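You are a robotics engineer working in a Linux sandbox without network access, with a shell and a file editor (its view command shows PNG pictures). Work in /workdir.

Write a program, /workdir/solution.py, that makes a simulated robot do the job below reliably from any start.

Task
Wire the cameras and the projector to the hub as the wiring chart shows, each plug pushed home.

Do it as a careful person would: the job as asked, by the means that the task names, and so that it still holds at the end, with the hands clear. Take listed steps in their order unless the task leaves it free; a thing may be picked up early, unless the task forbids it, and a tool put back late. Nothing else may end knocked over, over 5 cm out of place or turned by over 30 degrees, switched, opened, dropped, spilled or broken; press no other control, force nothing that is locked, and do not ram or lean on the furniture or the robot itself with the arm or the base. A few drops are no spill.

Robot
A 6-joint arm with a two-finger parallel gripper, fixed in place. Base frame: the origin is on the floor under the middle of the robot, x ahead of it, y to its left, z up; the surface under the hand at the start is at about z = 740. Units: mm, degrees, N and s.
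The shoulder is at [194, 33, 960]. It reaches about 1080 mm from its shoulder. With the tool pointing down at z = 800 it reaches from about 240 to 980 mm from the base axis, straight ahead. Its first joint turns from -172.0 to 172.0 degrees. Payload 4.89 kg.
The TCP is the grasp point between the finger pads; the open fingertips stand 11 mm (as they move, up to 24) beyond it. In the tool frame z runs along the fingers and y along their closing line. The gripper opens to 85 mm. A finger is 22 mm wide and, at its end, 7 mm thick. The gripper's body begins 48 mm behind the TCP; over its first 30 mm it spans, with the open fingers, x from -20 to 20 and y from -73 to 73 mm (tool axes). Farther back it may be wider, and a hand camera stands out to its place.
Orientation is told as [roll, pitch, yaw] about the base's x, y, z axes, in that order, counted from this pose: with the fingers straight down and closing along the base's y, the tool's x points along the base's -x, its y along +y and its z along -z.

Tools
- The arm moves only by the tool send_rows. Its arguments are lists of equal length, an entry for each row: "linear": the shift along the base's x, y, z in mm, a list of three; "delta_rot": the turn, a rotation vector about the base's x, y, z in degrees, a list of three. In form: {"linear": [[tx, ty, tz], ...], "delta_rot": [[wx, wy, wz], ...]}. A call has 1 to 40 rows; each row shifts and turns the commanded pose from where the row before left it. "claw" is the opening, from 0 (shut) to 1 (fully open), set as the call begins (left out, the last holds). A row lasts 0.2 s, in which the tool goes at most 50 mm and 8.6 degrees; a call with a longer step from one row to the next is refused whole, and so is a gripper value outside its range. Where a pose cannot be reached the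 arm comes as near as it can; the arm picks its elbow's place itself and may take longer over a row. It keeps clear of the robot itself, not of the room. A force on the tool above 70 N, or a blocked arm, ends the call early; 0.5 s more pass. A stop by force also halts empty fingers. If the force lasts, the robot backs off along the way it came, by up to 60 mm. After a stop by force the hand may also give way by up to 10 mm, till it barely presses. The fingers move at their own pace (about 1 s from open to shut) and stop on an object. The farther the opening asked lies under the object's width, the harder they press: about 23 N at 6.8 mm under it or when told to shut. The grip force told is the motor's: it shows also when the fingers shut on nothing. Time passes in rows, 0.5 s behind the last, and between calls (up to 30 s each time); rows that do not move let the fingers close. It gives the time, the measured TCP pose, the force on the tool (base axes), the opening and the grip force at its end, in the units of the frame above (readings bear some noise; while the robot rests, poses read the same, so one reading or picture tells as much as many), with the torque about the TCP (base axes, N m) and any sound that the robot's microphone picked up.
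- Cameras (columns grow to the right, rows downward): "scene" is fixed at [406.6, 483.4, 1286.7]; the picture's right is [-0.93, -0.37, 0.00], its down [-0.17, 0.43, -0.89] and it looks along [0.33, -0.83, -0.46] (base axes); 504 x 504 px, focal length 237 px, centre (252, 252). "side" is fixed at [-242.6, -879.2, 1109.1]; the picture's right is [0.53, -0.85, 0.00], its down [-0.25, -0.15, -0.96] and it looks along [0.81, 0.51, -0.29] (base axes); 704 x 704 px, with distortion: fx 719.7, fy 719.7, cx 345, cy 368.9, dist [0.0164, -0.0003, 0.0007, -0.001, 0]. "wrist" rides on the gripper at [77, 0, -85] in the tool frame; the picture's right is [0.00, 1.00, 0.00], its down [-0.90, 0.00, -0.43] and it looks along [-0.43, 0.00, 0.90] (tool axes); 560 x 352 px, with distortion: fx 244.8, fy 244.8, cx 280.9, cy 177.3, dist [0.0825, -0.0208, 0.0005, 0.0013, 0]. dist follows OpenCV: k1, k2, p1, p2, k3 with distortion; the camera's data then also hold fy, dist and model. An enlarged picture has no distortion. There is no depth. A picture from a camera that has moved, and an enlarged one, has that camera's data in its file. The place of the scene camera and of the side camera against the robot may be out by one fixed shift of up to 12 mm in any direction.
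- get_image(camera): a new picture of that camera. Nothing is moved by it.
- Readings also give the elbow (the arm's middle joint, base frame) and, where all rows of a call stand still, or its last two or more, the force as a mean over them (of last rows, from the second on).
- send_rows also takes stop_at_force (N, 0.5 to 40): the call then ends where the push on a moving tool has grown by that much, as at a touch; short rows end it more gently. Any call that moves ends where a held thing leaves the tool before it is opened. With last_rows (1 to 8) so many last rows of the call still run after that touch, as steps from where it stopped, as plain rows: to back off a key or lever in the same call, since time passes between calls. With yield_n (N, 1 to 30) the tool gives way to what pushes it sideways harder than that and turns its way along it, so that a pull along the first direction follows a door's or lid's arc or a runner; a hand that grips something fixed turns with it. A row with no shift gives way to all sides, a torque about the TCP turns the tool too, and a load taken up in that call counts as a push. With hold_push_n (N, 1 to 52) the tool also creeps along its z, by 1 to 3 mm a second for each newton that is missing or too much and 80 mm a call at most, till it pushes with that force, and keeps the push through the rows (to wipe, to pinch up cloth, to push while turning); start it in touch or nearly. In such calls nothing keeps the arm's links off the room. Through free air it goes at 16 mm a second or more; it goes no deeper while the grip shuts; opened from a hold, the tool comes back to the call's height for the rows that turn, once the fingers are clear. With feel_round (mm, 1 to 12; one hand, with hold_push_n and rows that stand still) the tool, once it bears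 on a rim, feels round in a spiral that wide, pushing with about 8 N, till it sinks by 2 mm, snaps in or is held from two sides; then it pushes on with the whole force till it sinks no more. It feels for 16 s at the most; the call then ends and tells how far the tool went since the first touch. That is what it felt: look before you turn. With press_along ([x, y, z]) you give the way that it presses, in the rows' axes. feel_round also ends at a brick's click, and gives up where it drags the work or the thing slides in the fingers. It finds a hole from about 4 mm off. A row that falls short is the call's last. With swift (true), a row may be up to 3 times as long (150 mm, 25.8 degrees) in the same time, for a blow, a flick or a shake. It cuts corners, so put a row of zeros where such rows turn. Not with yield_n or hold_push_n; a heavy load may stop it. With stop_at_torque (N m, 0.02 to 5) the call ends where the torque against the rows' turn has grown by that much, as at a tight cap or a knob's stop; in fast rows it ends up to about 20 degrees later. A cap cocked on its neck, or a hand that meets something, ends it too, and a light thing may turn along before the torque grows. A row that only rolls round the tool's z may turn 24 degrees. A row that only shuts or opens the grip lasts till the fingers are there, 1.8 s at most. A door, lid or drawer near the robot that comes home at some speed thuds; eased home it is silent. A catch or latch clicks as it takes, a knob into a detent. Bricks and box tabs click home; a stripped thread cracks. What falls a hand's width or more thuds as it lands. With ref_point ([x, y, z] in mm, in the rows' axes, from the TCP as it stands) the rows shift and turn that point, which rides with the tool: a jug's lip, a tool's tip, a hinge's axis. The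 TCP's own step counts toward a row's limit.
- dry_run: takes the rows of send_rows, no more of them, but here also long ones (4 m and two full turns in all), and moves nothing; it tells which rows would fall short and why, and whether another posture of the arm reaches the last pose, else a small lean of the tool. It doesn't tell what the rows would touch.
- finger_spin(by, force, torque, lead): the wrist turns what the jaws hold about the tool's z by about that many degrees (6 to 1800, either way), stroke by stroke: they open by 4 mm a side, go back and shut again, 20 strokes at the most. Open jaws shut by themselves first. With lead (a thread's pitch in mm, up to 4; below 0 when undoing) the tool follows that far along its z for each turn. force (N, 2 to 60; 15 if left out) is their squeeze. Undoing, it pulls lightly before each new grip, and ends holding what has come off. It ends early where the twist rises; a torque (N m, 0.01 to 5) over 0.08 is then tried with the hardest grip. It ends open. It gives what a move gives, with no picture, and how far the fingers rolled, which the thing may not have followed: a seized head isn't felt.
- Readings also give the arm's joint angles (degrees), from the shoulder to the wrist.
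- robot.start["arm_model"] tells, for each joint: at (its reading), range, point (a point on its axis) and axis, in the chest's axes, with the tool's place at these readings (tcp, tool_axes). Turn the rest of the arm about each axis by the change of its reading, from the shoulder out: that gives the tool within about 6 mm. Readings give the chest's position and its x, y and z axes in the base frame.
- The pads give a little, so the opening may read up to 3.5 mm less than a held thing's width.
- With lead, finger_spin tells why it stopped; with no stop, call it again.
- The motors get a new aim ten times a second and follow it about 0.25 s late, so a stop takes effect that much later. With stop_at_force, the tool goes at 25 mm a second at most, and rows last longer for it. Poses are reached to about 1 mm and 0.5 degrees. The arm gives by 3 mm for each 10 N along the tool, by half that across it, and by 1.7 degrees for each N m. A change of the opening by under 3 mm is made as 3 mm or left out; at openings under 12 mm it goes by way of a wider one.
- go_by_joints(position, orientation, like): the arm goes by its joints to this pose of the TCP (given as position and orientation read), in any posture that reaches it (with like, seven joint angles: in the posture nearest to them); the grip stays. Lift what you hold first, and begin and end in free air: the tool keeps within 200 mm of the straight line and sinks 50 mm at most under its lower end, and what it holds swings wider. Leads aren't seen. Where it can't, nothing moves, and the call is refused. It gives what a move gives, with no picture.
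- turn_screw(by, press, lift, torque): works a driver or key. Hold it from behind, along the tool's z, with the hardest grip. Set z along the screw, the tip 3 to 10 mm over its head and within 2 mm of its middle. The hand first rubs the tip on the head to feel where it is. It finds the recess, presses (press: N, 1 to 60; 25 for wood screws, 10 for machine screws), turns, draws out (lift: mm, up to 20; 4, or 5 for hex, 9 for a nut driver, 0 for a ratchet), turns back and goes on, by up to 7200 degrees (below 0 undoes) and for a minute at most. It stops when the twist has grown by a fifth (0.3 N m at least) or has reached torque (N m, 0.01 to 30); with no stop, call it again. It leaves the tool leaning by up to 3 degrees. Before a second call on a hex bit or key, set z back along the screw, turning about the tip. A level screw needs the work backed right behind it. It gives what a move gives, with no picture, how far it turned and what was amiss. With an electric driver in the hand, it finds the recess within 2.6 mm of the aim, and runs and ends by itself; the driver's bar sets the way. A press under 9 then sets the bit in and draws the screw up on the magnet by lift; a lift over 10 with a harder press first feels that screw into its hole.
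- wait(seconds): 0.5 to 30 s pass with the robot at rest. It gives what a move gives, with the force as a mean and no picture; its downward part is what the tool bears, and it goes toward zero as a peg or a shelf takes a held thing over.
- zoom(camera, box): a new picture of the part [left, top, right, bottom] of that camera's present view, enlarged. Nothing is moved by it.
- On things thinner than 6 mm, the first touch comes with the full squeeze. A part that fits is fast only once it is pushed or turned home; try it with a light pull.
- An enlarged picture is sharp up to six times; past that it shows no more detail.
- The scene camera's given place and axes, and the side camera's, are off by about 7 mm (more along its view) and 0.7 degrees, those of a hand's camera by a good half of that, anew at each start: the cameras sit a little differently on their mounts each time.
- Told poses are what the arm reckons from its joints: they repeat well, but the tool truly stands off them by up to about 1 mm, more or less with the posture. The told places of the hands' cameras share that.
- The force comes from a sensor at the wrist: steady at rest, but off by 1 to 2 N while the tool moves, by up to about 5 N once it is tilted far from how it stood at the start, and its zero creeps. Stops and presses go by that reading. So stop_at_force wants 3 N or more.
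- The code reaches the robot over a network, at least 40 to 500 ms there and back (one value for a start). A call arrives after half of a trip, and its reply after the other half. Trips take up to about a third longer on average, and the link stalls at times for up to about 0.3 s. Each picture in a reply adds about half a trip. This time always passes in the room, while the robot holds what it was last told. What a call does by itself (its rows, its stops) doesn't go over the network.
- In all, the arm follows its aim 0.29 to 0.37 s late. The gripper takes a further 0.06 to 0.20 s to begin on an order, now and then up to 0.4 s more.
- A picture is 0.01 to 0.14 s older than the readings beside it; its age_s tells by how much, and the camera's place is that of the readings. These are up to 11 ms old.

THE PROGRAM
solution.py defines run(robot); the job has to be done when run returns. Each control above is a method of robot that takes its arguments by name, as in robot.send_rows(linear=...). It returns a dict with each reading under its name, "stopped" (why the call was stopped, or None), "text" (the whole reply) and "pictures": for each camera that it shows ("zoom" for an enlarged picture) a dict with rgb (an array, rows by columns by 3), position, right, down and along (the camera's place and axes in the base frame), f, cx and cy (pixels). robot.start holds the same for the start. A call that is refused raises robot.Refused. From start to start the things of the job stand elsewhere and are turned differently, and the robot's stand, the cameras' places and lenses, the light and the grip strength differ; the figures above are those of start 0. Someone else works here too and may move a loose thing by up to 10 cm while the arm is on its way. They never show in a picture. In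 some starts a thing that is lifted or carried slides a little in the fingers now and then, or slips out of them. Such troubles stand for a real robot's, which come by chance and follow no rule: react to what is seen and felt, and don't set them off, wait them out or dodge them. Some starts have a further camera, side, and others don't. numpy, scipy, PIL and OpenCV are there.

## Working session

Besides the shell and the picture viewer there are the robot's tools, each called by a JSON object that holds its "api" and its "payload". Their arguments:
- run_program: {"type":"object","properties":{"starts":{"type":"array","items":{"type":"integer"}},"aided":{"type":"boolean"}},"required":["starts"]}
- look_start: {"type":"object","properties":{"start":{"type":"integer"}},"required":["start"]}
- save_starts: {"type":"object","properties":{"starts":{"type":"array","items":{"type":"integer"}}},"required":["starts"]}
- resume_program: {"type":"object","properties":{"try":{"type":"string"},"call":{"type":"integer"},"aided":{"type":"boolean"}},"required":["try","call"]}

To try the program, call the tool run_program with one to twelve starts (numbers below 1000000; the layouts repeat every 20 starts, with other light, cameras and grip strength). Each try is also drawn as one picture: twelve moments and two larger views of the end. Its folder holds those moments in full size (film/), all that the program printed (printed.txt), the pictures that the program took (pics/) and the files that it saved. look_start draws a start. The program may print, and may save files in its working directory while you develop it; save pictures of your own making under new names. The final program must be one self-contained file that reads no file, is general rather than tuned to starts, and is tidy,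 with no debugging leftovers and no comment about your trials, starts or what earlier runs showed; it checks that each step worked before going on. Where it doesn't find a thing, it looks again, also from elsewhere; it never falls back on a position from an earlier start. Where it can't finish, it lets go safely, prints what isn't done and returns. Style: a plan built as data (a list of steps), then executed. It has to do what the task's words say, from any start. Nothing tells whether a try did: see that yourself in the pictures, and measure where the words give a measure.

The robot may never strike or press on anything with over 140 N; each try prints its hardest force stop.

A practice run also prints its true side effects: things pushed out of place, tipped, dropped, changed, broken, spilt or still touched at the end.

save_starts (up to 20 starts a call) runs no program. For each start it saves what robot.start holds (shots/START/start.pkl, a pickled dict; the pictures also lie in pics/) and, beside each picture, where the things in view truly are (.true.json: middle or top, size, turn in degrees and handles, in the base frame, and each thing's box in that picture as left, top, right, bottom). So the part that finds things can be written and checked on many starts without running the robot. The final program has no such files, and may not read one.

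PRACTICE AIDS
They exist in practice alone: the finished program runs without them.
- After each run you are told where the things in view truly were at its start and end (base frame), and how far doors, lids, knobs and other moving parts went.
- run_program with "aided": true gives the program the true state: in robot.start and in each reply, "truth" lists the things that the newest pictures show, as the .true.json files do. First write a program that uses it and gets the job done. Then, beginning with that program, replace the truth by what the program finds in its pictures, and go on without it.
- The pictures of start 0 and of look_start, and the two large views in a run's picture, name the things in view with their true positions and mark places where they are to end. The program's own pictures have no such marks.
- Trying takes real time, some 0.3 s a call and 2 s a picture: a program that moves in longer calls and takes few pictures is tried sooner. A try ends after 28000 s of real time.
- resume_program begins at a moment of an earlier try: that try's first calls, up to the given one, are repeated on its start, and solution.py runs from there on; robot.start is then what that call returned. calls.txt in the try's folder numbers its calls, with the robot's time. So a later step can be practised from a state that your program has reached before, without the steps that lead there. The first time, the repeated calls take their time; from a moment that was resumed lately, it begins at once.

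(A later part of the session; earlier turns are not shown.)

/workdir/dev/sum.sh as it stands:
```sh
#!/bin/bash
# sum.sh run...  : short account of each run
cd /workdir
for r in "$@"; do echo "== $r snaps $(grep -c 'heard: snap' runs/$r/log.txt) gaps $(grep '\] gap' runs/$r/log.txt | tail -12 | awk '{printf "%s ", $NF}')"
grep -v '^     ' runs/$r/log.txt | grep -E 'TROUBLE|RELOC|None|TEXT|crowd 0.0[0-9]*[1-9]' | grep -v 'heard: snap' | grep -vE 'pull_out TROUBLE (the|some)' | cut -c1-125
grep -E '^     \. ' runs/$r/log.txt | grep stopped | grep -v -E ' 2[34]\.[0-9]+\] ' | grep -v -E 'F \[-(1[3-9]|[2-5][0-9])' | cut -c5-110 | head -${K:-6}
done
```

```bash
cd /workdir; cat dev/parts/40_leads.py
```

```text
# ---------------------------------------------------------------- seeing the leads

UNSEEN, TABLE, OTHER = 0, 1, 2
LABEL = {lead: index + 3 for index, lead in enumerate(KIND)}
# Hues of the leads once the table's colour is divided out.
HUES = {"red": (-25, 17), "yellow": (20, 65), "green": (95, 165), "blue": (205, 250), "purple": (260, 320)}


def table_colour(view):
    """The colour of the table in a picture that shows mostly table."""
    pixels = view.rgb[::4, ::4].reshape(-1, 3).astype(np.float32) + 1
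    blueness = pixels[:, 2] / pixels[:, 0]
    likely = (blueness > 1.03) & (blueness < 1.7) & (pixels[:, 1] > 0.6 * np.percentile(pixels[:, 1], 90))
    return np.median(pixels[likely] if likely.mean() > 0.05 else pixels, axis=0)


def label_pixels(view, table=None):
    """Tells for each pixel whether it shows the table, one of the leads or something else."""
    table = table_colour(view) if table is None else table
    colour = cv2.GaussianBlur(view.rgb.astype(np.float32), (0, 0), 0.8) / table.astype(np.float32)
    hue, saturation, value = cv2.split(cv2.cvtColor(colour, cv2.COLOR_RGB2HSV))
    chroma = saturation * value
    labels = np.full(hue.shape, OTHER, np.uint8)
    labels[(value > 0.42) & ((saturation < 0.1) | ((chroma < 0.2) & (np.abs(hue - 205) < 40)))] = TABLE
    for lead, (low, high) in HUES.items():
        least = 0.38 if lead in ("red", "yellow") else 0.22
        labels[((hue - low) % 360 < high - low) & (saturation > least) & (chroma > 0.2)] = LABEL[lead]
    warm = np.isin(labels, [LABEL["red"], LABEL["yellow"]]).astype(np.uint8)
    beside_warm = cv2.dilate(warm, square(5)) > 0
    pale = (hue > 5) & (hue < 60) & (saturation > 0.09) & (saturation <= 0.38) & (value > 0.6)
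    labels[pale & ~beside_warm] = LABEL["white"]
    return labels


@dataclass
class Plug:
    """A plug's pose: the middle of its body's front, and its turn. Its x axis points along the tip."""
    lead: str
    front: np.ndarray
    yaw: float
    pitch: float = 0.0
    roll: float = 0.0

    @property
    def kind(self):
        return KIND[self.lead]

    @property
    def axes(self):
        return turned(self.roll, self.pitch, self.yaw)

    @property
    def middle(self):
        return self.to_base([-BODY / 2, 0, 0])

    @property
    def is_flat(self):
        """Whether it has a flat tip. The others are round, and may lie and go in at any roll."""
        return self.kind.width > self.kind.height

    @property
    def on_edge(self):
        return self.is_flat and abs(wrap(2 * self.roll)) > 90

    @property
    def tilt(self):
        """How far a flat plug is rolled from lying on one of its four sides."""
        return wrap(4 * self.roll) / 4 if self.is_flat else 0.0

    def to_base(self, points):
        return self.front + np.asarray(points, float) @ self.axes.T

    def nudged(self, change):
        """Shifted (forward, left, up) and turned (yaw, pitch, roll) about its middle."""
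        moved = replace(self, yaw=self.yaw + change[3], pitch=self.pitch + change[4], roll=self.roll + change[5])
        middle = self.middle + turned(0, 0, self.yaw) @ change[:3]
        return replace(moved, front=middle + moved.axes[:, 0] * BODY / 2)

    def carried(self, before, after):
        """Where it is when the tool that holds it goes from one pose to another."""
        turn = tool_axes(after) @ tool_axes(before).T
        roll, pitch, yaw = Rotation.from_matrix(turn @ self.axes).as_euler("xyz", degrees=True)
        return Plug(self.lead, after.position + turn @ (self.front - before.position), yaw, pitch, roll)


def pose_for(held, goal, yaw):
    """The tool's pose, with a yaw near the one given, that brings a plug held as at NEUTRAL to a goal."""
    turn = goal.axes @ held.axes.T
    roll, pitch, tool_yaw = Rotation.from_matrix(turn).as_euler("xyz", degrees=True)
    return Pose(goal.front - turn @ held.front, yaw + wrap(tool_yaw - yaw), pitch, roll)


def plug_solids(kind):
    """Corner points of a plug's body and of the sleeve behind it, in the plug's axes."""
    angles = np.radians(np.repeat([0, 90, 180, 270], 4) + np.tile([0, 30, 60, 90], 4))
    rim = np.c_[np.cos(angles), np.sin(angles)]
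    corner = np.repeat([[1, 1], [-1, 1], [-1, -1], [1, -1]], 4, axis=0)

    def section(x, inset):
        half = np.array([kind.width, kind.height]) / 2 - inset
        return np.c_[np.full(16, x), corner * (half - 2.2) + 2.2 * rim]

    body = np.vstack([section(0, 0.7), section(-0.7, 0), section(2.4 - BODY, 0), section(-BODY, 1.8)])
    sleeve = np.vstack([np.c_[np.full(16, -BODY), 4.0 * rim], np.c_[np.full(16, -BODY - SLEEVE), 2.8 * rim]])
    return body, sleeve


def hull_of(view, points):
    return cv2.convexHull(view.project(points).astype(np.float32))


def plug_outline(view, plug):
    """Points of the plug (in its axes) that lie on its outline in the view, and their outward normals."""
    solids = plug_solids(plug.kind)
    hulls = [hull_of(view, plug.to_base(solid)) for solid in solids]
    points, normals = [], []
    for solid, other in zip(solids, hulls[::-1]):
        pixels = view.project(plug.to_base(solid))
        order = cv2.convexHull(pixels.astype(np.float32), returnPoints=False).ravel()
        for a, b in zip(order, np.roll(order, -1)):
            along = pixels[b] - pixels[a]
            normal = np.array([along[1], -along[0]]) / max(np.linalg.norm(along), 1e-6)
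            normal *= np.sign(normal @ (pixels[a] - pixels.mean(0)))
            count = int(np.ceil(np.linalg.norm(solid[b] - solid[a]) / 0.9))
            for share in (np.arange(count) + 0.5) / max(count, 1):
                point, pixel = solid[a] + share * (solid[b] - solid[a]), pixels[a] + share * along
                covered = cv2.pointPolygonTest(other, tuple(pixel + 2 * normal), False) >= 0
                if point[0] > 0.3 - BODY - SLEEVE and not covered:
                    points.append(point)
                    normals.append(normal)
    return np.array(points), np.array(normals)


def lead_image(view, labels, lead):
    """1 where the lead's colour shows."""
    return (labels == LABEL[lead]).astype(np.float32)


def lit_image(view, labels, lead):
    """How brightly the lead's colour shows, so that it stands out from its own dim reflection."""
    value = view.rgb.max(2).astype(np.float32)
    vivid = value - view.rgb.min(2) if lead != "white" else view.rgb[..., 0].astype(np.float32)
    return np.log(vivid + 25) / np.log(4)


def body_ends(points):
    """Picks the points of an outline that the fingers do not hide."""
    return (points[:, 0] > -0.8) | (points[:, 0] < 2.5 - BODY)


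def fit_plug(sights, guess, doubt, image=lead_image, usable=None):
    """Fits a plug's outline to the edges of its colour in (view, labels) pairs.

    `doubt` tells how far the guess may be out in the terms of Plug.nudged; `usable` picks the outline's
    points that count. Returns the plug and the share of its outline that was found.
    """
    masks = [cv2.GaussianBlur(image(view, labels, guess.lead), (0, 0), 1.2) for view, labels in sights]
    values, share = np.zeros(7), 0.0
    for reach in (5.0, 3.0, 1.8, 1.2, 1.2):
        plug, matches, total = guess.nudged(values), [], 0
        for (view, _), mask in zip(sights, masks):
            points, normals = plug_outline(view, plug)
            if usable is not None:
                points, normals = points[usable(points)], normals[usable(points)]
            scale = view.focal[0] / ((plug.middle - view.origin) @ view.axes[2])
            steps = np.arange(-reach, reach + 0.01, 0.05)
            pixels = view.project(plug.to_base(points))
            lines = (pixels[:, None] + scale * steps[:, None] * normals[:, None]).astype(np.float32)
            level = cv2.remap(mask, lines[..., 0], lines[..., 1], cv2.INTER_LINEAR, borderMode=cv2.BORDER_REPLICATE)
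            falls, steps = level[:, :-10] - level[:, 10:], steps[5:-5]
            best = (falls * (1 - 0.5 * np.abs(steps) / reach)).argmax(1)
            found = falls[np.arange(len(best)), best] > 0.12
            edges = pixels + scale * steps[best][:, None] * normals
            matches.append((view, points[found], normals[found], edges[found], scale))
            total += len(points)

        def misses(trial):
            moved = guess.nudged(trial)
            return np.concatenate([((view.project(moved.to_base(points)) - edges) * normals).sum(1) / scale + trial[6]
                                   for view, points, normals, edges, scale in matches])

        def cost(trial):
            miss = misses(trial) / (0.25 * reach)
            return np.r_[0.5 * np.sign(miss) * np.sqrt(np.log1p(miss ** 2)), trial / np.r_[doubt, 0.2]]

        values = least_squares(cost, values, diff_step=None, max_nfev=12, x_scale=np.r_[doubt, 0.2]).x
        share = float((np.abs(misses(values)) < 0.5).sum() / max(total, 1))
    return guess.nudged(values), share


def square(size):
    return np.ones((size, size), np.uint8)


class TableMap:
    """Labels of the table top seen from above, at 1 mm a cell, in the rig's axes."""

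    CORNER, SHAPE, HEIGHT = np.array([-400.0, -330.0]), (400, 1020), 5.0

    def __init__(self, rig, sights):
        self.rig = rig
        self.places = self.place_of(np.stack(np.indices(self.SHAPE), -1))
        self.labels = np.full(self.SHAPE, UNSEEN, np.uint8)
        nearest = np.full(self.SHAPE, np.inf)
        for view, labels in sights:
            seen = view.sample(labels, self.places, cv2.INTER_NEAREST)
            distance = np.where(seen != UNSEEN, np.linalg.norm(self.places - view.origin, axis=-1), np.inf)
            self.labels = np.where(distance < nearest, seen, self.labels)
            nearest = np.minimum(distance, nearest)

    def place_of(self, cells):
        flat = self.CORNER + cells
        return self.rig.to_base(np.concatenate([flat, np.full_like(flat[..., :1], self.HEIGHT - SOCKET_HEIGHT)], -1))

    def values_at(self, image, points):
        """The values of an image of this map under the points; beyond the map, those at its rim."""
        cells = np.round(self.rig.from_base(points)[..., :2] - self.CORNER).astype(int)
        cells = np.clip(cells, 0, np.array(self.SHAPE) - 1)
        return image[cells[..., 0], cells[..., 1]]

    def backdrop(self):
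        """The labels of what only looks like a lead: the pale floor, and a strip of tape across the table."""
        bare = self.labels == TABLE
        front, right = (int(np.argmax(count > 0.5 * count.max())) + 3 for count in (bare.sum(1), bare.sum(0)))
        backdrop = np.full(self.SHAPE, LABEL["white"], np.uint8)
        backdrop[front:, right:] = UNSEEN
        broad = cv2.morphologyEx(self.mask("yellow"), cv2.MORPH_OPEN, square(7))
        backdrop[front:, ndimage.maximum_filter1d(broad.sum(0), 9) > 150] = LABEL["yellow"]
        return backdrop

    def mask(self, lead):
        return cv2.morphologyEx((self.labels == LABEL[lead]).astype(np.uint8), cv2.MORPH_CLOSE, square(3))

    def room(self, lead):
        """For each cell, how far it is to the nearest thing other than this lead, or to the work area's rim."""
        own = cv2.dilate(self.mask(lead), square(7)) > 0
        things = cv2.morphologyEx((self.labels != TABLE).astype(np.uint8), cv2.MORPH_OPEN, square(3)) > 0
        x, y = np.moveaxis(self.rig.from_base(self.places)[..., :2], -1, 0)
        free = (own | ~things) & (x < -50) & (y < HOUSINGS[-1][1] + 95)
        return ndimage.distance_transform_edt(np.pad(free, 1))[1:-1, 1:-1]

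    def cord(self, lead):
        """Points along the middle of a lead's cord, a few mm apart, and the way it runs at each."""
        mask = self.mask(lead)
        depth = cv2.GaussianBlur(cv2.distanceTransform(mask, cv2.DIST_L2, 5), (0, 0), 1.0)
        ridge = (depth > 0.8) & (depth > ndimage.maximum_filter(depth, 3) - 0.25)
        cells = np.argwhere(ridge & (ndimage.maximum_filter(depth, 7) < 3.4))
        cells = cells[np.unique(cells // 4, axis=0, return_index=True)[1]]
        down, across = np.gradient(cv2.GaussianBlur(mask.astype(np.float32), (0, 0), 1.5))
        double = cv2.GaussianBlur(np.dstack([across ** 2 - down ** 2, -2 * down * across]), (0, 0), 4.0)[tuple(cells.T)]
        return self.place_of(cells), self.rig.yaw + np.degrees(np.arctan2(double[:, 1], double[:, 0])) / 2

    def plugs(self, lead):
        """What looks like a loose plug of a lead, the best match first."""
        mask = self.mask(lead)
        blobs, _ = ndimage.label(cv2.distanceTransform(mask, cv2.DIST_L2, 5) > 3.8)
        padded = np.pad(mask.astype(np.float32), 45)
        found = []
        for rows, columns in ndimage.find_objects(blobs):
            window = padded[rows.start:rows.stop + 90, columns.start:columns.stop + 90]
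            for roll, yaw, pattern in plug_patterns(KIND[lead]):
                match = cv2.matchTemplate(window, pattern, cv2.TM_CCORR)
                for cell in np.argwhere((match > 0.6) & (match == ndimage.maximum_filter(match, 15))):
                    found.append((float(match[tuple(cell)]), cell + [rows.start - 5, columns.start - 5], roll, yaw))
        plugs = []
        for _, cell, roll, yaw in sorted(found, key=lambda entry: -entry[0]):
            middle = self.place_of(cell)
            apart = [np.abs((middle - plug.to_base([-18, 0, 0])) @ plug.axes)[:2] for plug in plugs]
            if all(along > 28 or aside > 9 for along, aside in apart):
                plugs.append(lying_plug(self.rig, lead, middle, self.rig.yaw + yaw, roll))
        return plugs


def follow(points, yaws, start, way):
    """Follows a cord from a start, straight on at crossings. Yields (length gone, point, way on)."""
    length = 0.0
    while len(points) and length < CORD:
        steps = (points - start)[:, :2]
        distance = np.linalg.norm(steps, axis=1)
        turn = np.abs(wrap(np.degrees(np.arctan2(steps[:, 1], steps[:, 0])) - way))
        slant = wrap(2 * (yaws - way)) / 2
        cost = np.where((distance > 6) & (distance < 40) & (turn < 55), distance + 0.4 * (turn + np.abs(slant)), np.inf)
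        best = cost.argmin()
        if cost[best] > 60:
            return
        length, start, way = length + distance[best], points[best], way + slant[best]
        yield length, start, way


def lying_plug(rig, lead, middle, yaw, roll=0.0):
    height = KIND[lead].width if roll else KIND[lead].height
    return Plug(lead, np.r_[middle[:2], rig.table + height / 2] + heading(yaw) * BODY / 2, yaw, 0.0, roll)


@lru_cache(maxsize=None)
def plug_patterns(kind):
    """Weights that add up to 1 over the mask of a plug lying flat or on its edge, for each way it may point."""
    x, y = np.meshgrid(np.arange(-40, 41), np.arange(-40, 41), indexing="ij")
    patterns = []
    for roll, width in {0.0: kind.width, 90.0: kind.height}.items():
        if roll and kind.width == kind.height:
            continue
        for yaw in np.arange(0, 360, 6.0):
            along = x * heading(yaw)[0] + y * heading(yaw)[1]
            aside = np.abs(y * heading(yaw)[0] - x * heading(yaw)[1])
            body = (np.abs(along) < BODY / 2) & (aside < width / 2)
            tail = (along <= -BODY / 2) & (along > -BODY / 2 - 20) & (aside < 2.2)
            flanks = (np.abs(along) < BODY / 2) & (aside > width / 2 + 1.5) & (aside < width / 2 + 5)
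            neck = (along < -BODY / 2 - 2) & (along > -BODY / 2 - 12) & (aside > 5) & (aside < width / 2 + 3)
            ahead = (along > BODY / 2 + 2) & (along < BODY / 2 + 18) & (aside < width / 2)
            if kind == VIDEO:
                ahead &= (along > BODY / 2 + kind.tip + 2) | (aside > kind.tip_width / 2 + 1.5)
            parts = ((body, 0.75), (tail, 0.25), (flanks, -0.4), (neck, -0.3), (ahead, -0.3))
            patterns.append((roll, yaw, sum(w * m / m.sum() for m, w in parts).astype(np.float32)))
    return patterns
```

```bash
cd /workdir; cat dev/parts/30_rig.py dev/parts/60_survey.py
```

```text
# ---------------------------------------------------------------- seeing the rig

def housing_pattern(yaw, cell):
    """Masks of the housings' tops and of what should be light round them, about the rig's middle."""
    span = np.arange(-380, 381, cell)
    local = np.stack([*np.meshgrid(span, span), np.zeros((len(span),) * 2)], -1) @ turned(0, 0, yaw)
    x, y = local[..., 0], local[..., 1] + RIG_MIDDLE
    right, left = HOUSINGS[0][0], HOUSINGS[-1][1]
    tops = np.zeros(x.shape, bool)
    for low, high, depth in HOUSINGS:
        tops |= (y > low) & (y < high) & (x > 0) & (x < depth)
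    gaps = ~tops & (x > 0) & (x < 56) & (y > right - 40) & (y < left + 40)
    around = ~tops & ~gaps & (x > -90) & (x < 100) & (y > right - 40) & (y < left + 40)
    return [mask.astype(np.float32) / mask.sum() for mask in (tops, gaps, around)]


def spot_rig(views, cell=6):
    """The best match of the row of dark housings in these (view, usable pixels), and its score."""
    span = np.arange(-1200, 1201, cell)
    x, y = np.meshgrid(span, span)
    plane = np.stack([x, y, np.full(x.shape, TABLE_Z + HOUSING_HEIGHT)], -1)
    dark, seen = np.zeros(x.shape, np.float32), np.zeros(x.shape, np.float32)
    for view, usable in views:
        value = cv2.medianBlur(view.rgb.max(2), 3).astype(np.float32)
        level = value / np.percentile(value, 75)
        darkness = np.clip((0.72 - level) / 0.15, 0, 1) * np.clip((level - 0.08) / 0.06, 0, 1)
        dark += view.sample(darkness.astype(np.float32) * usable, plane)
        seen += view.sample(usable, plane)
    evidence = ((2 * dark - seen) / np.maximum(seen, 1)).astype(np.float32)
    within_reach = (np.hypot(x, y) > 400) & (np.hypot(x, y) < 1050)
    best = (-np.inf, None)
    for yaw in np.arange(-180, 180, 2.0):
        tops, gaps, around = housing_pattern(yaw, cell)
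        score = cv2.filter2D(evidence, -1, tops - 0.35 * gaps - 0.65 * around, borderType=cv2.BORDER_CONSTANT) / 2
        facing = x * heading(yaw)[0] + y * heading(yaw)[1] > 0.8 * np.hypot(x, y)
        score[~(within_reach & facing)] = -1
        index = np.unravel_index(score.argmax(), score.shape)
        if score[index] > best[0]:
            middle = np.array([x[index], y[index], TABLE_Z + SOCKET_HEIGHT])
            best = (float(score[index]), Rig(middle - RIG_MIDDLE * heading(yaw + 90), float(yaw)))
    return best[1], best[0]


def draw_outline(canvas, kind, middle, cell):
    """Draws the light line that runs round a socket."""
    y, z = np.meshgrid(*((np.arange(n) - m) * cell for n, m in zip(canvas.shape[::-1], middle)))
    half_y, half_z = kind.tip_width / 2 + 1.05, kind.tip_height / 2 + 1.05
    if half_y == half_z:
        distance = np.hypot(y, z) - half_y
    else:
        distance = np.maximum(np.abs(y) - half_y, np.abs(z) - half_z)
    canvas += np.exp(-0.5 * (distance / max(0.45, cell)) ** 2)


def face_lines(view, rig, y_span, z_span, cell):
    """The thin light lines on a patch of the rig's face, seen squarely."""
    y, z = np.meshgrid(np.arange(y_span[0], y_span[1] + cell / 2, cell),
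                       np.arange(z_span[0], z_span[1] + cell / 2, cell))
    grey = view.sample(view.rgb.min(2), rig.to_base(np.stack([0 * y, y, z], -1)))
    size = 2 * int(1.3 / cell) + 1
    return cv2.morphologyEx(grey, cv2.MORPH_TOPHAT, np.ones((size, size), np.uint8)).astype(np.float32)


def lock_on_hub(view, rig, cell=0.6):
    """Matches the hub's row of sockets near a rough place of the rig. Returns the rig and the score."""
    names = [name for name in SOCKET_Y if name.startswith("HUB")]
    middle = np.mean([SOCKET_Y[name] for name in names])
    pattern = np.zeros((2 * int(8 / cell) + 1, 2 * int(110 / cell) + 1), np.float32)
    pattern_middle = (np.array(pattern.shape[::-1]) - 1) / 2
    for name in names:
        draw_outline(pattern, SOCKET_KIND[name], pattern_middle + [(SOCKET_Y[name] - middle) / cell, 0], cell)
    best = (-np.inf, None)
    for turn in np.arange(-7, 7.1, 1.0):
        for depth in np.arange(-36, 81, 4.0):
            yaw = rig.yaw + turn
            trial = Rig(rig.to_base([depth, middle, 0]) - middle * heading(yaw + 90), yaw)
            lines = face_lines(view, trial, (middle - 170, middle + 170), (-22, 22), cell)
            _, score, _, corner = cv2.minMaxLoc(cv2.matchTemplate(lines, pattern, cv2.TM_CCOEFF_NORMED))
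            if score > best[0]:
                y, z = (corner + pattern_middle) * cell - [170, 22]
                best = (score, Rig(trial.to_base([0, y, z]), yaw))
    return best[1], best[0]


def find_socket(view, rig, name, reach, cell=0.2):
    """The middle of a socket's outline on the rig's face, sought within `reach` mm, or None."""
    kind = SOCKET_KIND[name]
    half = np.round((np.array([kind.tip_width, kind.tip_height]) / 2 + 2.6) / cell).astype(int)
    pattern = np.zeros(2 * half[::-1] + 1, np.float32)
    draw_outline(pattern, kind, half, cell)
    wide, high = half * cell + reach
    lines = face_lines(view, rig, (SOCKET_Y[name] - wide, SOCKET_Y[name] + wide), (-high, high), cell)
    match = cv2.matchTemplate(lines, pattern, cv2.TM_CCOEFF_NORMED)
    _, score, _, (column, row) = cv2.minMaxLoc(match)
    if score < 0.7 or not (0 < column < match.shape[1] - 1 and 0 < row < match.shape[0] - 1):
        return None
    peak = np.array([column, row], float)
    for axis, (a, b, c) in enumerate((match[row, column - 1:column + 2], match[row - 1:row + 2, column])):
        peak[axis] += 0.5 * (a - c) / min(a - 2 * b + c, -1e-6)
    y, z = peak * cell - reach
    return rig.to_base([0, SOCKET_Y[name] + y, z])


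def fit_rig(pictures, rig, mount, reach):
    """Fits the rig's place and the camera's mount to the sockets in the pictures.

    Returns both, and the names of the sockets that were seen where the fit has them.
    """
    seen = []
    for picture in pictures:
        view = View(picture, mount)
        for name in SOCKET_Y:
            place = find_socket(view, rig, name, reach)
            if place is not None:
                seen.append((picture, name, view.project(place)))
    if len(seen) < 3:
        raise Trouble("the sockets are not in sight")

    def misses(values):
        trial = Rig(values[:3], values[3])
        views = {id(picture): View(picture, values[4:]) for picture in pictures}
        found = []
        for picture, name, pixel in seen:
            view, place = views[id(picture)], trial.socket(name)
            found.append((view.project(place) - pixel) * np.linalg.norm(place - view.origin) / view.focal)
        return np.array(found)

    def cost(values):
        doubts = np.r_[values[4:7] / 6.0, values[7:] / 0.5, (values[2] - TABLE_Z - SOCKET_HEIGHT) / 10.0]
        return np.r_[misses(values).ravel() / 0.2, doubts]

    values = least_squares(cost, np.r_[rig.origin, rig.yaw, mount], loss="soft_l1", f_scale=2.0).x
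    fitting = np.linalg.norm(misses(values), axis=1) < 1.2
    return Rig(values[:3], float(values[3])), values[4:], [name for (_, name, _), ok in zip(seen, fitting) if ok]


# ---------------------------------------------------------------- finding the rig

SAFE_Z = TABLE_Z + 190.0
LOOKOUT_Z = TABLE_Z + 330.0

# Views of the sockets: along the rail, then the tool's distance, side step and height, its turn, pitch and roll.
SOCKET_VIEWS = [
    (95, 70, 0, 110, 0, -35, 0),
    (95, 45, 25, 100, -30, -30, 0),
    (95, 45, -25, 100, 30, -30, 0),
    (95, 70, 0, 80, 0, -5, 0),
    (95, 50, 0, 110, 0, -25, 20),
    (95, 50, 0, 110, 0, -25, -20),
    (-70, 60, 0, 135, 0, -30, 0),
    (240, 60, 0, 135, 0, -30, 0),
    (390, 60, 0, 145, 0, -30, 0),
]


def lookout(arm, position, yaw):
    """Looks down from high over a place; returns the view with its usable pixels."""
    position = np.r_[position[:2], LOOKOUT_Z]
    arm.go(arm.shifted(UP * max(0.0, LOOKOUT_Z - arm.aim.position[2])),
           *arc(arm, Pose(position, arm.wound(position, yaw))), opening=FULL_OPENING)
    view = arm.look()
    return view, view.free_of_hand()


def arc(arm, goal):
    """Poses that lead to the goal round the robot's foot instead of over it."""
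    start, end = ((pose.position - arm.pivot)[:2] for pose in (arm.aim, goal))
    count = int(abs(yaw_of(end) - yaw_of(start)) // 25) + 1
    poses = []
    for share in np.arange(1, count) / count:
        radius = np.interp(share, [0, 1], [np.linalg.norm(start), np.linalg.norm(end)])
        way = heading(np.interp(share, [0, 1], [yaw_of(start), yaw_of(end)]))
        position = np.r_[(arm.pivot + radius * way)[:2], goal.position[2]]
        poses.append(Pose(position, np.interp(share, [0, 1], [arm.aim.yaw, goal.yaw])))
    return poses + [goal]


def view_sockets(arm, rig, along, back, aside, height, turn, pitch, roll):
    position = rig.above_table(-back, along + aside, height)
    arm.go(Pose(position, arm.wound(position, rig.yaw + turn), pitch, roll))
    arm.grip(FULL_OPENING)
    return arm.look_at(rig.to_base([0, along, 0]), 200.0).picture


def rig_guesses(arm):
    """Yields rough places of the rig: from the fixed camera first, then from looks all round."""
    scene = View(arm.robot.start["pictures"]["scene"])
    yield spot_rig([(scene, np.ones(scene.rgb.shape[:2], np.float32))])[0]
    ahead = yaw_of(arm.aim.position - arm.pivot)
    for turn in (0, 40, -40, 80, -80):
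        way = float(np.clip(ahead + turn, -130, 130))
        rig, score = spot_rig([lookout(arm, arm.pivot + 520 * heading(way), way)])
        if score > 0.35:
            yield rig


def locate_rig(arm):
    """Finds the rig, and calibrates the hand camera on its sockets."""
    for guess in rig_guesses(arm):
        looks = [lookout(arm, guess.to_base([-110, RIG_MIDDLE + side, 0]), guess.yaw) for side in (130, -130)]
        rig, score = spot_rig(looks)
        if score < 0.35:
            continue
        position = rig.above_table(-90, 95, 140)
        arm.go(Pose(np.r_[position[:2], LOOKOUT_Z], arm.wound(position, rig.yaw)))
        arm.go(Pose(position, arm.aim.yaw, -32))
        view = arm.look_at(rig.to_base([20, 95, 0]), 360.0)
        rig, score = lock_on_hub(view, rig)
        if score < 0.4:
            continue
        pictures = [view_sockets(arm, rig, *where) for where in SOCKET_VIEWS]
        try:
            for count, reach in ((3, 9.0), (len(pictures), 7.0), (len(pictures), 2.0)):
                rig, arm.mount, seen = fit_rig(pictures[:count], rig, arm.mount, reach)
        except Trouble:
            seen = []
        if len(seen) >= 16 and len(set(seen)) >= 9:
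            arm.go(Pose(np.r_[arm.aim.position[:2], SAFE_Z], arm.aim.yaw))
            return rig
        arm.mount = np.zeros(6)
    raise Trouble("the rig was not found")
```

```bash
cd /workdir; for n in 46 47 48 50 51 52 53 54 55 56 57 58; do dev/sum.sh 016_start$n; done
```

```text
== 016_start46 snaps 12 gaps -0.76 -0.73 -0.37 -0.68 -0.16 -0.52 -0.26 -0.02 -0.52 -0.28 -0.36 -0.4 
[255 417s] least_crowded None
== 016_start47 snaps 12 gaps -0.35 -0.5 -0.35 -0.53 -0.46 2.74 0.31 -0.12 None -0.47 2.19 -0.39 
[62 90s] least_crowded None
[88 166s] socket HUB POWER None
[362 712s] take TROUBLE something is in the fingers' way
[366 719s] survey TROUBLE the arm fell short
[504 972s] inspect None
[504 972s] least_crowded None
[518 995s] take TROUBLE the fingers shut to 0.0 mm instead of 4 mm
[542 1026s] inspect None
[542 1026s] least_crowded None
[553 1049s] take TROUBLE the fingers shut to 0.0 mm instead of 4 mm
[579 1082s] inspect None
[579 1082s] least_crowded None
[579 1082s] least_crowded [-199.0, 94.0, 24.0] y-122 p0 r0 open 14 crowd 0.003
[585 1089s] least_crowded [-199.0, 94.0, 24.0] y-120 p0 r0 open 14 crowd 0.001
[598 1118s] lay_out TROUBLE the lead is caught, or the arm cannot get there
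[639 1200s] lay_out RELOCATED ('green', np.float64(69.08844627026691)) at [-156.0, -117.0, 76.0]
[672 1265s] lay_out RELOCATED ('green', np.float64(120.11134565577304)) at [-140.0, -59.0, 76.0]
[703 1331s] lay_out RELOCATED ('green', np.float64(37.369093637122155)) at [-176.0, -141.0, 76.0]
[738 1397s] lay_out RELOCATED ('green', np.float64(67.73938201459201)) at [-157.0, -118.0, 76.0]
[807 1510s] least_crowded None
[813 1519s] least_crowded None
[835 1587s] lay_out RELOCATED ('blue', np.float64(34.99421131657668)) at [-220.0, 279.0, 76.0]
[999 1866s] gap CAMERA B DATA None
[1022 1894s] least_crowded None
[1045 1941s] lay_out RELOCATED ('green', np.float64(42.446503049787694)) at [-172.0, -137.0, 76.0]
[1066 1971s] least_crowded None
[1086 2017s] lay_out RELOCATED ('green', np.float64(71.43589088080321)) at [-155.0, -114.0, 76.0]
[1111 2047s] least_crowded None
[1131 2095s] lay_out RELOCATED ('green', np.float64(84.26098551518653)) at [-145.0, -104.0, 76.0]
[1157 2127s] least_crowded None
[1157 2127s] least_crowded [-166.0, -130.0, 24.0] y-106 p0 r0 open 14 crowd 0.003
[1178 2173s] lay_out RELOCATED ('green', np.float64(33.037311912911974)) at [-178.0, -145.0, 76.0]
[1205 2218s] pick None
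[1215 2259s] lay_out RELOCATED ('green', 0.0, True) at [-240.0, 276.0, 58.0]
[1280 2385s] survey TROUBLE the arm fell short
 . 231 send [-204.45, 374.4, 25.12] [0.5, 7.5, 87.5] F [-0.3, 0.3, -0.2] w 29.0 stopped in row 9: the forc
 . 595 send [-192.07, 104.14, 149.22] [0.0, -0.1, -88.3] F [1.6, -0.3, -1.2] w 2.3 stopped in row 8: the f
 . 597 send [-190.23, 104.84, 155.52] [0.3, -0.4, -83.7] F [2.6, -1.2, -2.1] w 2.3 stopped in row 3: the f
 . 659 send [-157.81, -71.44, 27.92] [0.0, 0.2, -77.3] F [0.7, -0.4, 2.1] w 14.5 stopped in row 4: the for
 . 690 send [-155.62, -77.74, 28.02] [-0.1, -0.2, 201.9] F [1.1, -0.0, 1.3] w 13.5 stopped in row 6: the f
== 016_start48 snaps 12 gaps -0.13 -0.09 -0.11 -0.51 -0.59 -0.35 -0.14 -0.61 -0.45 -0.42 -0.82 -0.71 
 . 186 send [-9.42, 113.75, 94.85] [-0.4, 3.2, 0.2] F [-0.5, 0.4, -1.5] w 26.9 stopped in row 2: the force
 . 570 send [-21.96, 189.54, 65.35] [0.1, 2.7, 0.1] F [-2.7, 0.8, 0.4] w 16.8 stopped in row 5: the force 
== 016_start50 snaps 12 gaps 0.07 -0.07 0.01 -0.44 -0.01 0.1 -0.08 -0.36 -0.38 -0.14 -0.57 -0.09 
[77 140s] socket PROJECTOR POWER None
 . 228 send [-24.86, 332.48, 63.57] [-0.2, 2.3, -0.4] F [0.4, 0.7, 0.0] w 20.0 stopped in row 5: the force
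== 016_start51 snaps 12 gaps -0.47 -0.34 -0.53 -0.6 -0.23 -0.39 -0.39 -0.49 -0.39 -0.21 -0.47 -0.42 
[269 473s] insert TROUBLE the plug does not enter PROJECTOR VIDEO
[295 520s] least_crowded [-202.2, 357.5, 28.8] y108 p7 r9 open 30 crowd 0.018
[344 598s] least_crowded None
[636 1178s] least_crowded None
[642 1186s] least_crowded None
[663 1250s] lay_out RELOCATED ('blue', np.float64(36.204197781932024)) at [-182.0, 330.0, 76.0]
 . 230 send [-21.74, 331.73, 62.17] [0.1, 2.9, -0.3] F [-1.8, -0.7, 0.2] w 20.0 stopped in row 5: the forc
 . 238 send [-22.3, 331.45, 61.47] [-0.1, 1.8, -0.2] F [-2.0, -0.4, 2.5] w 20.0 stopped in row 5: the forc
 . 250 send [-21.95, 331.95, 61.67] [0.1, 2.3, -0.3] F [-1.5, -0.5, -0.3] w 20.0 stopped in row 5: the for
 . 258 send [-21.95, 331.52, 61.37] [-0.1, 2.4, -0.2] F [-1.8, -0.3, -1.0] w 20.0 stopped in row 5: the fo
 . 262 send [-21.81, 331.8, 62.07] [0.0, 2.5, -0.1] F [-1.9, -0.9, -2.9] w 20.0 stopped in row 5: the forc
 . 268 send [-24.0, 332.02, 58.77] [0.0, 2.1, -0.1] F [-0.6, -0.5, -0.2] w 20.0 stopped in row 5: the forc
== 016_start52 snaps 12 gaps 0.48 0.12 0.12 -0.29 -0.01 -0.33 0.07 -0.13 -0.43 -0.7 -0.93 -0.58 
 . 179 send [-24.15, 113.93, 65.87] [0.0, 1.0, -0.2] F [-0.1, 0.4, 1.6] w 20.0 stopped in row 3: the force
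== 016_start53 snaps 12 gaps -0.73 -0.87 -0.85 -0.75 -0.55 -0.73 -0.68 -0.8 -0.71 -0.6 -0.88 -0.47 
[247 481s] least_crowded None
== 016_start54 snaps 12 gaps -0.27 -0.54 -0.23 -0.49 -0.15 -0.16 -0.19 -0.69 -0.61 -0.56 -0.52 -0.5 
== 016_start55 snaps 12 gaps -0.1 -0.4 0.02 -0.3 -0.24 -0.3 -0.43 -0.36 -0.42 -0.48 -0.83 -0.51 
[174 330s] socket PROJECTOR VIDEO None
[577 1064s] gap CAMERA B DATA None
[595 1090s] least_crowded None
[615 1135s] lay_out RELOCATED ('green', np.float64(68.79638798902175)) at [-156.0, -116.0, 76.0]
 . 181 send [-25.03, 332.07, 62.08] [-0.1, 1.5, 0.1] F [-0.7, -0.0, 1.2] w 20.0 stopped in row 4: the forc
 . 527 send [-25.55, -96.37, 65.28] [0.2, 0.4, 1.3] F [-0.1, -0.0, -0.4] w 17.0 stopped in row 5: the forc
 . 537 send [-25.48, -96.16, 64.88] [-0.3, 0.5, 1.2] F [-0.5, 0.1, -0.7] w 17.0 stopped in row 5: the forc
 . 541 send [-25.48, -95.03, 64.88] [0.4, 0.1, 1.6] F [-0.1, -0.4, -0.4] w 17.0 stopped in row 5: the forc
 . 549 send [-25.55, -96.23, 64.88] [0.0, 0.3, 1.0] F [-0.6, -0.4, -0.3] w 17.0 stopped in row 5: the forc
 . 553 send [-25.62, -96.44, 66.58] [0.1, -0.2, 1.5] F [0.4, -0.2, -0.2] w 17.0 stopped in row 5: the forc
== 016_start56 snaps 12 gaps -0.24 -0.57 -0.23 -0.61 -0.19 -0.3 -0.3 -0.16 -0.49 -0.22 -0.24 -0.2 
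[64 88s] least_crowded None
[588 1102s] least_crowded None
== 016_start57 snaps 12 gaps -0.42 -0.49 -0.49 -0.68 -0.33 -0.51 -0.26 -0.27 -0.09 -0.29 -0.58 -0.01 
[59 74s] least_crowded None
[264 458s] least_crowded None
[514 959s] gap CAMERA B DATA None
[532 985s] least_crowded None
[552 1029s] lay_out RELOCATED ('green', np.float64(73.74698288335937)) at [-153.0, -113.0, 76.0]
 . 490 send [-24.0, -95.71, 65.15] [0.2, 1.2, 0.2] F [-0.8, 0.6, 0.1] w 17.3 stopped in row 5: the force o
 . 494 send [-24.22, -95.78, 65.65] [-0.5, 0.5, 0.6] F [-1.6, 0.5, -0.5] w 17.3 stopped in row 5: the forc
== 016_start58 snaps 12 gaps -0.74 -0.59 -0.79 -0.78 -0.38 -0.53 -0.4 -0.76 -0.83 -0.91 -0.9 -0.62 
[78 147s] socket PROJECTOR POWER None
[127 227s] socket HUB POWER None
[258 467s] least_crowded None
[264 475s] least_crowded [-138.8, 58.4, 24.7] y73 p0 r0 open 16 crowd 0.006
[412 787s] survey TROUBLE the arm fell short
[464 907s] survey TROUBLE the arm fell short
```

```bash
cd /workdir; awk '/^\[19[0-9] /,/^\[330 /' runs/016_start51/log.txt | cut -c1-170 | head -120
```

```text
[196 360s] survey 
[196 360s] loose_ends white([-208.0, 358.0, 6.0] y114 p0.0 r0.0)>PROJECTOR VIDEO
     fit white([-206.1, 356.5, 8.9] y111 p8.5 r1.3) 0.89
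     fit white([-206.0, 356.4, 6.1] y110 p1.4 r50.4) 0.75
     fit white([-206.0, 356.5, 6.2] y110 p-0.4 r48.3) 0.77
     fit white([-206.2, 356.4, 7.0] y111 p-1.7 r-45.6) 0.78
     fit white([-206.1, 356.5, 9.1] y111 p10.0 r1.4) 0.91
[202 370s] inspect white([-206.1, 356.5, 9.1] y111 p10.0 r1.4)
[202 370s] least_crowded [-205.9, 357.3, 27.3] y111 p10 r1 open 30 crowd 0.000
[208 382s] take [-205.9, 357.3, 27.3] y111 p10 r1 open 30 felt 0.00 w 20.0
[208 382s] pick white([16.72, 0.0, -16.05] y0.0 p0.1 r0.0)
[215 399s] bring F [0.2, -1.1, -0.1]
     . 216 wait [-33.76, 332.32, 60.57] [0.2, 0.1, 0.1] F [0.3, -1.0, -0.2] w 20.0 
     fit white([-33.2, 332.6, 44.4] y0 p-2.2 r0.0) 0.93
[217 400s] in_hand white([14.55, 0.31, -15.59] y0.2 p-2.3 r-0.2)
[217 400s] socket PROJECTOR VIDEO [0.16, 0.01]
     . 218 send [-25.76, 332.66, 60.57] [0.4, 2.2, -0.4] F [0.4, -0.4, -0.5] w 20.0 
     . 219 wait [-24.99, 332.02, 60.37] [0.4, 2.1, -0.4] F [-0.1, -0.6, -0.4] w 20.0 
     . 220 send [-24.56, 332.02, 61.47] [0.4, 2.2, -0.4] F [0.1, -0.4, -0.6] w 20.0 
     . 221 wait [-24.56, 332.02, 61.47] [0.4, 2.1, -0.4] F [0.2, -0.4, -0.9] w 20.0 
     . 222 send [-21.74, 331.73, 61.57] [0.3, 2.7, -0.4] F [-11.7, -2.3, 2.0] w 20.0 
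     . 223 wait [-21.73, 331.88, 61.67] [0.1, 2.7, -0.4] F [-11.6, -2.1, 1.5] w 20.0 
     . 224 send [-25.69, 331.88, 61.37] [0.1, 2.2, -0.4] F [-0.2, -0.9, -0.6] w 20.0 
     . 225 wait [-25.69, 331.88, 61.47] [0.1, 2.2, -0.4] F [-0.1, -1.1, -0.8] w 20.0 
     . 226 send [-24.63, 331.95, 62.37] [0.1, 2.2, -0.4] F [-0.6, -0.3, -0.3] w 20.0 
     . 227 wait [-24.56, 332.44, 62.17] [0.1, 2.2, -0.4] F [-0.4, -1.1, -0.7] w 20.0 
     . 228 send [-25.06, 331.38, 62.87] [0.1, 2.2, -0.4] F [-0.2, -0.8, -1.1] w 20.0 
     . 229 wait [-25.06, 331.38, 62.97] [0.1, 2.2, -0.4] F [-0.2, -0.9, -0.8] w 20.0 
     . 230 send [-21.74, 331.73, 62.17] [0.1, 2.9, -0.3] F [-1.8, -0.7, 0.2] w 20.0 stopped in row 5: the force on the tool changed by as much as was asked; the commanded
     . 231 wait [-21.95, 331.66, 61.87] [0.4, 2.4, -0.3] F [-4.6, -0.1, 0.0] w 20.0 
     . 232 send [-24.78, 331.81, 61.27] [0.0, 1.4, -0.3] F [-1.3, -1.6, 0.8] w 20.0 
     . 233 wait [-24.78, 331.81, 61.27] [0.0, 1.4, -0.3] F [-1.2, -1.9, 1.2] w 20.0 
     . 234 send [-24.49, 331.95, 58.87] [0.0, 1.5, -0.3] F [-0.4, -0.7, -0.3] w 20.0 
     . 235 wait [-24.56, 331.88, 59.07] [0.0, 1.5, -0.3] F [-0.5, -0.8, -0.3] w 20.0 
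     . 236 send [-25.13, 331.88, 60.47] [0.0, 1.5, -0.3] F [-0.1, -0.8, -0.6] w 20.0 
     . 237 wait [-25.13, 332.02, 60.57] [0.0, 1.5, -0.3] F [-0.0, -0.7, -0.4] w 20.0 
     . 238 send [-22.3, 331.45, 61.47] [-0.1, 1.8, -0.2] F [-2.0, -0.4, 2.5] w 20.0 stopped in row 5: the force on the tool changed by as much as was asked; the commanded
     . 239 wait [-22.3, 331.45, 61.47] [-0.1, 1.8, -0.2] F [-1.7, -0.3, 2.5] w 20.0 
     . 240 send [-24.0, 332.44, 59.77] [0.1, 2.2, -0.2] F [-0.4, -0.6, -0.6] w 20.0 
     . 241 wait [-24.07, 332.37, 59.87] [0.1, 2.2, -0.3] F [-0.5, -0.6, -0.4] w 20.0 
     . 242 send [-24.85, 331.88, 60.97] [0.1, 2.2, -0.2] F [0.3, -0.8, -1.0] w 20.0 
     . 243 wait [-24.85, 331.88, 60.97] [0.1, 2.2, -0.3] F [0.4, -1.0, -0.7] w 20.0 
     . 244 send [-21.52, 331.8, 61.77] [0.1, 2.6, -0.2] F [-12.4, -2.1, 4.1] w 20.0 
     . 245 wait [-21.52, 331.8, 61.77] [0.1, 2.6, -0.2] F [-12.2, -2.3, 4.2] w 20.0 
     . 246 send [-24.28, 333.15, 59.87] [0.1, 2.2, -0.2] F [0.3, -0.8, -0.5] w 20.0 
     . 247 wait [-24.42, 333.15, 59.77] [0.1, 2.2, -0.2] F [0.4, -0.8, -0.4] w 20.0 
     . 248 send [-24.56, 332.87, 61.57] [0.1, 2.2, -0.3] F [-0.2, -0.9, -0.4] w 20.0 
     . 249 wait [-24.7, 332.73, 61.27] [0.1, 2.2, -0.3] F [0.1, -0.6, -0.8] w 20.0 
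     . 250 send [-21.95, 331.95, 61.67] [0.1, 2.3, -0.3] F [-1.5, -0.5, -0.3] w 20.0 stopped in row 5: the force on the tool changed by as much as was asked; the commande
     . 251 wait [-22.02, 332.16, 61.67] [0.0, 2.3, -0.3] F [-2.1, -2.2, -0.2] w 20.0 
     . 252 send [-24.42, 332.3, 60.87] [0.1, 2.1, -0.3] F [-1.8, -0.7, 1.9] w 20.0 
     . 253 wait [-24.42, 332.3, 61.17] [0.1, 2.2, -0.2] F [-1.3, -0.6, 1.8] w 20.0 
     . 254 send [-24.99, 330.47, 60.47] [0.1, 2.2, -0.2] F [0.3, -0.7, -0.4] w 20.0 
     . 255 wait [-24.92, 330.39, 60.47] [0.1, 2.2, -0.3] F [0.1, -0.6, 0.0] w 20.0 
     . 256 send [-25.06, 331.24, 61.37] [0.1, 2.2, -0.2] F [0.8, -0.4, -0.5] w 20.0 
     . 257 wait [-24.92, 330.96, 61.37] [0.1, 2.2, -0.3] F [0.5, -0.6, -0.6] w 20.0 
     . 258 send [-21.95, 331.52, 61.37] [-0.1, 2.4, -0.2] F [-1.8, -0.3, -1.0] w 20.0 stopped in row 5: the force on the tool changed by as much as was asked; the command
     . 259 wait [-22.02, 331.45, 61.37] [-0.1, 2.4, -0.2] F [-1.6, -0.4, -0.8] w 20.0 
     . 260 send [-24.49, 332.09, 62.97] [0.2, 1.7, -0.2] F [0.4, -0.4, -0.6] w 20.0 
     . 261 wait [-24.49, 332.09, 63.07] [0.2, 1.7, -0.2] F [0.3, -0.4, -0.7] w 20.0 
     . 262 send [-21.81, 331.8, 62.07] [0.0, 2.5, -0.1] F [-1.9, -0.9, -2.9] w 20.0 stopped in row 5: the force on the tool changed by as much as was asked; the commanded
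     . 263 wait [-21.88, 331.73, 61.87] [0.3, 2.1, -0.1] F [-3.4, -0.4, -3.0] w 20.0 
     . 264 send [-24.92, 331.81, 60.67] [0.2, 1.8, -0.1] F [0.3, -0.7, 0.0] w 20.0 
     . 265 wait [-24.92, 331.81, 60.67] [0.2, 1.8, -0.1] F [0.4, -0.9, 0.0] w 20.0 
     . 266 send [-24.42, 332.16, 58.67] [0.2, 1.8, -0.1] F [-0.1, -0.7, -0.4] w 20.0 
     . 267 wait [-24.42, 332.16, 58.77] [0.2, 1.8, -0.1] F [-0.3, -0.6, -0.1] w 20.0 
     . 268 send [-24.0, 332.02, 58.77] [0.0, 2.1, -0.1] F [-0.6, -0.5, -0.2] w 20.0 stopped in row 5: the force on the tool changed by as much as was asked; the commanded
     . 269 wait [-24.0, 332.02, 58.87] [0.0, 2.1, -0.2] F [-0.7, -0.7, -0.3] w 20.0 
[269 473s] insert TROUBLE the plug does not enter PROJECTOR VIDEO
     . 276 send [-205.34, 356.51, 25.77] [1.3, 9.5, 110.7] F [-0.1, -0.4, -0.3] w 20.0 stopped in row 4: the force on the tool changed by as much as was asked; the comman
[280 497s] put_back 
[289 510s] survey 
[289 510s] loose_ends white([-205.0, 358.0, 6.0] y108 p0.0 r0.0)>PROJECTOR VIDEO
     fit white([-205.0, 356.8, 9.8] y108 p6.6 r8.6) 0.89
     fit white([-204.7, 357.1, 11.5] y107 p-1.9 r49.4) 0.77
     fit white([-204.7, 357.1, 11.5] y107 p-2.2 r46.9) 0.78
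     fit white([-205.0, 356.8, 11.1] y108 p0.5 r-44.1) 0.75
     fit white([-205.0, 356.8, 9.8] y108 p6.8 r8.5) 0.89
     fit white([-204.5, 356.8, 11.7] y107 p3.1 r85.8) 0.31
     fit white([-204.7, 357.0, 11.8] y107 p-1.7 r46.8) 0.79
     fit white([-205.0, 356.8, 11.6] y108 p-0.5 r-44.1) 0.75
     fit white([-205.0, 357.0, 14.3] y108 p-2.3 r3.8) 0.80
     fit white([-204.6, 357.0, 14.6] y108 p0.5 r51.7) 0.75
     fit white([-204.7, 357.0, 12.4] y107 p-1.2 r46.8) 0.79
     fit white([-205.0, 356.9, 12.4] y108 p-1.4 r-44.9) 0.74
     fit white([-204.8, 356.8, 15.6] y108 p2.2 r2.0) 0.77
     fit white([-202.2, 360.0, 34.9] y107 p10.4 r89.5) 0.22
     fit white([-204.7, 357.0, 16.4] y108 p0.6 r49.6) 0.70
     fit white([-204.9, 356.9, 17.8] y108 p3.0 r-49.5) 0.66
     fit white([-205.5, 358.6, 40.2] y109 p-9.1 r0.5) 0.27
     fit white([-204.8, 358.7, 44.6] y109 p3.8 r69.6) 0.38
     fit white([-204.6, 357.7, 36.2] y108 p0.9 r58.9) 0.45
     fit white([-205.1, 357.9, 39.6] y108 p4.9 r-61.2) 0.39
[295 520s] inspect white([-205.0, 356.8, 9.8] y108 p6.6 r8.6)
[295 520s] least_crowded [-202.2, 357.5, 28.8] y108 p7 r9 open 30 crowd 0.018
     . 299 send [-202.44, 357.85, 26.77] [8.4, 6.6, 108.3] F [0.6, 0.1, 0.2] w 29.2 stopped in row 9: the force on the tool changed by as much as was asked; the commanded
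[303 536s] take [-202.2, 357.5, 28.8] y108 p7 r9 open 30 felt -1.25 w 20.0
[303 536s] pick white([15.81, -0.0, -19.49] y0.0 p-0.0 r0.0)
[310 554s] bring F [0.1, -0.1, 0.0]
     . 311 wait [-30.79, 332.17, 64.57] [0.2, 0.0, 0.2] F [0.2, -0.2, 0.0] w 20.0 
     fit white([-28.3, 332.5, 45.1] y0 p-1.6 r0.2) 0.97
[312 555s] in_hand white([16.47, 0.26, -19.03] y0.0 p-1.6 r0.0)
[312 555s] socket PROJECTOR VIDEO [0.09, 0.21]
     . 313 send [-25.62, 331.95, 64.47] [0.3, 1.5, -0.3] F [-0.1, -0.8, -0.5] w 20.0 
     . 314 wait [-25.69, 332.02, 64.47] [0.3, 1.5, -0.3] F [-0.0, -1.0, -0.6] w 20.0 
     . 315 send [-27.04, 331.1, 65.27] [0.3, 1.5, -0.3] F [-0.6, -0.7, -0.5] w 20.0 
     . 316 wait [-27.11, 331.18, 65.17] [0.3, 1.5, -0.3] F [-0.5, -0.8, -0.5] w 20.0 
     . 317 send [-26.61, 332.38, 64.97] [0.3, 1.5, -0.3] F [-0.6, -0.8, -0.1] w 20.0 
     . 318 wait [-26.54, 332.31, 65.07] [0.3, 1.5, -0.3] F [-0.6, -1.1, -0.1] w 20.0 
     . 319 send [-21.81, 332.09, 65.47] [0.3, 1.8, -0.3] F [-7.5, -1.1, 4.0] w 20.0 
     . 320 wait [-21.81, 332.09, 65.47] [0.3, 1.8, -0.3] F [-7.5, -1.0, 4.0] w 20.0 
     . 321 send [-13.82, 331.58, 64.37] [0.2, 2.4, -0.2] F [-29.9, -2.3, 4.4] w 20.0 
[321 565s] TEXT heard: snap
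     . 322 wait [-13.89, 331.65, 64.37] [0.2, 2.3, -0.2] F [-30.4, -2.1, 6.3] w 20.0 
     . 323 send [-14.1, 331.58, 64.07] [0.4, 1.7, -0.2] F [-4.2, 0.1, 0.4] w 20.0 
     . 324 send [-13.04, 331.37, 64.27] [0.3, 1.6, -0.2] F [-1.2, -0.5, 0.8] w 26.7 
     . 325 wait [-13.04, 331.37, 64.27] [0.3, 1.6, -0.2] F [-0.8, -0.6, 1.1] w 26.7 
     . 326 send [-11.76, 331.79, 114.17] [0.4, 1.6, -0.2] F [-0.8, -0.6, -0.8] w 27.3 
[326 575s] insert PROJECTOR VIDEO
     fit white([-13.2, 332.1, 45.0] y-0 p-0.0 r0.1) 0.97
```

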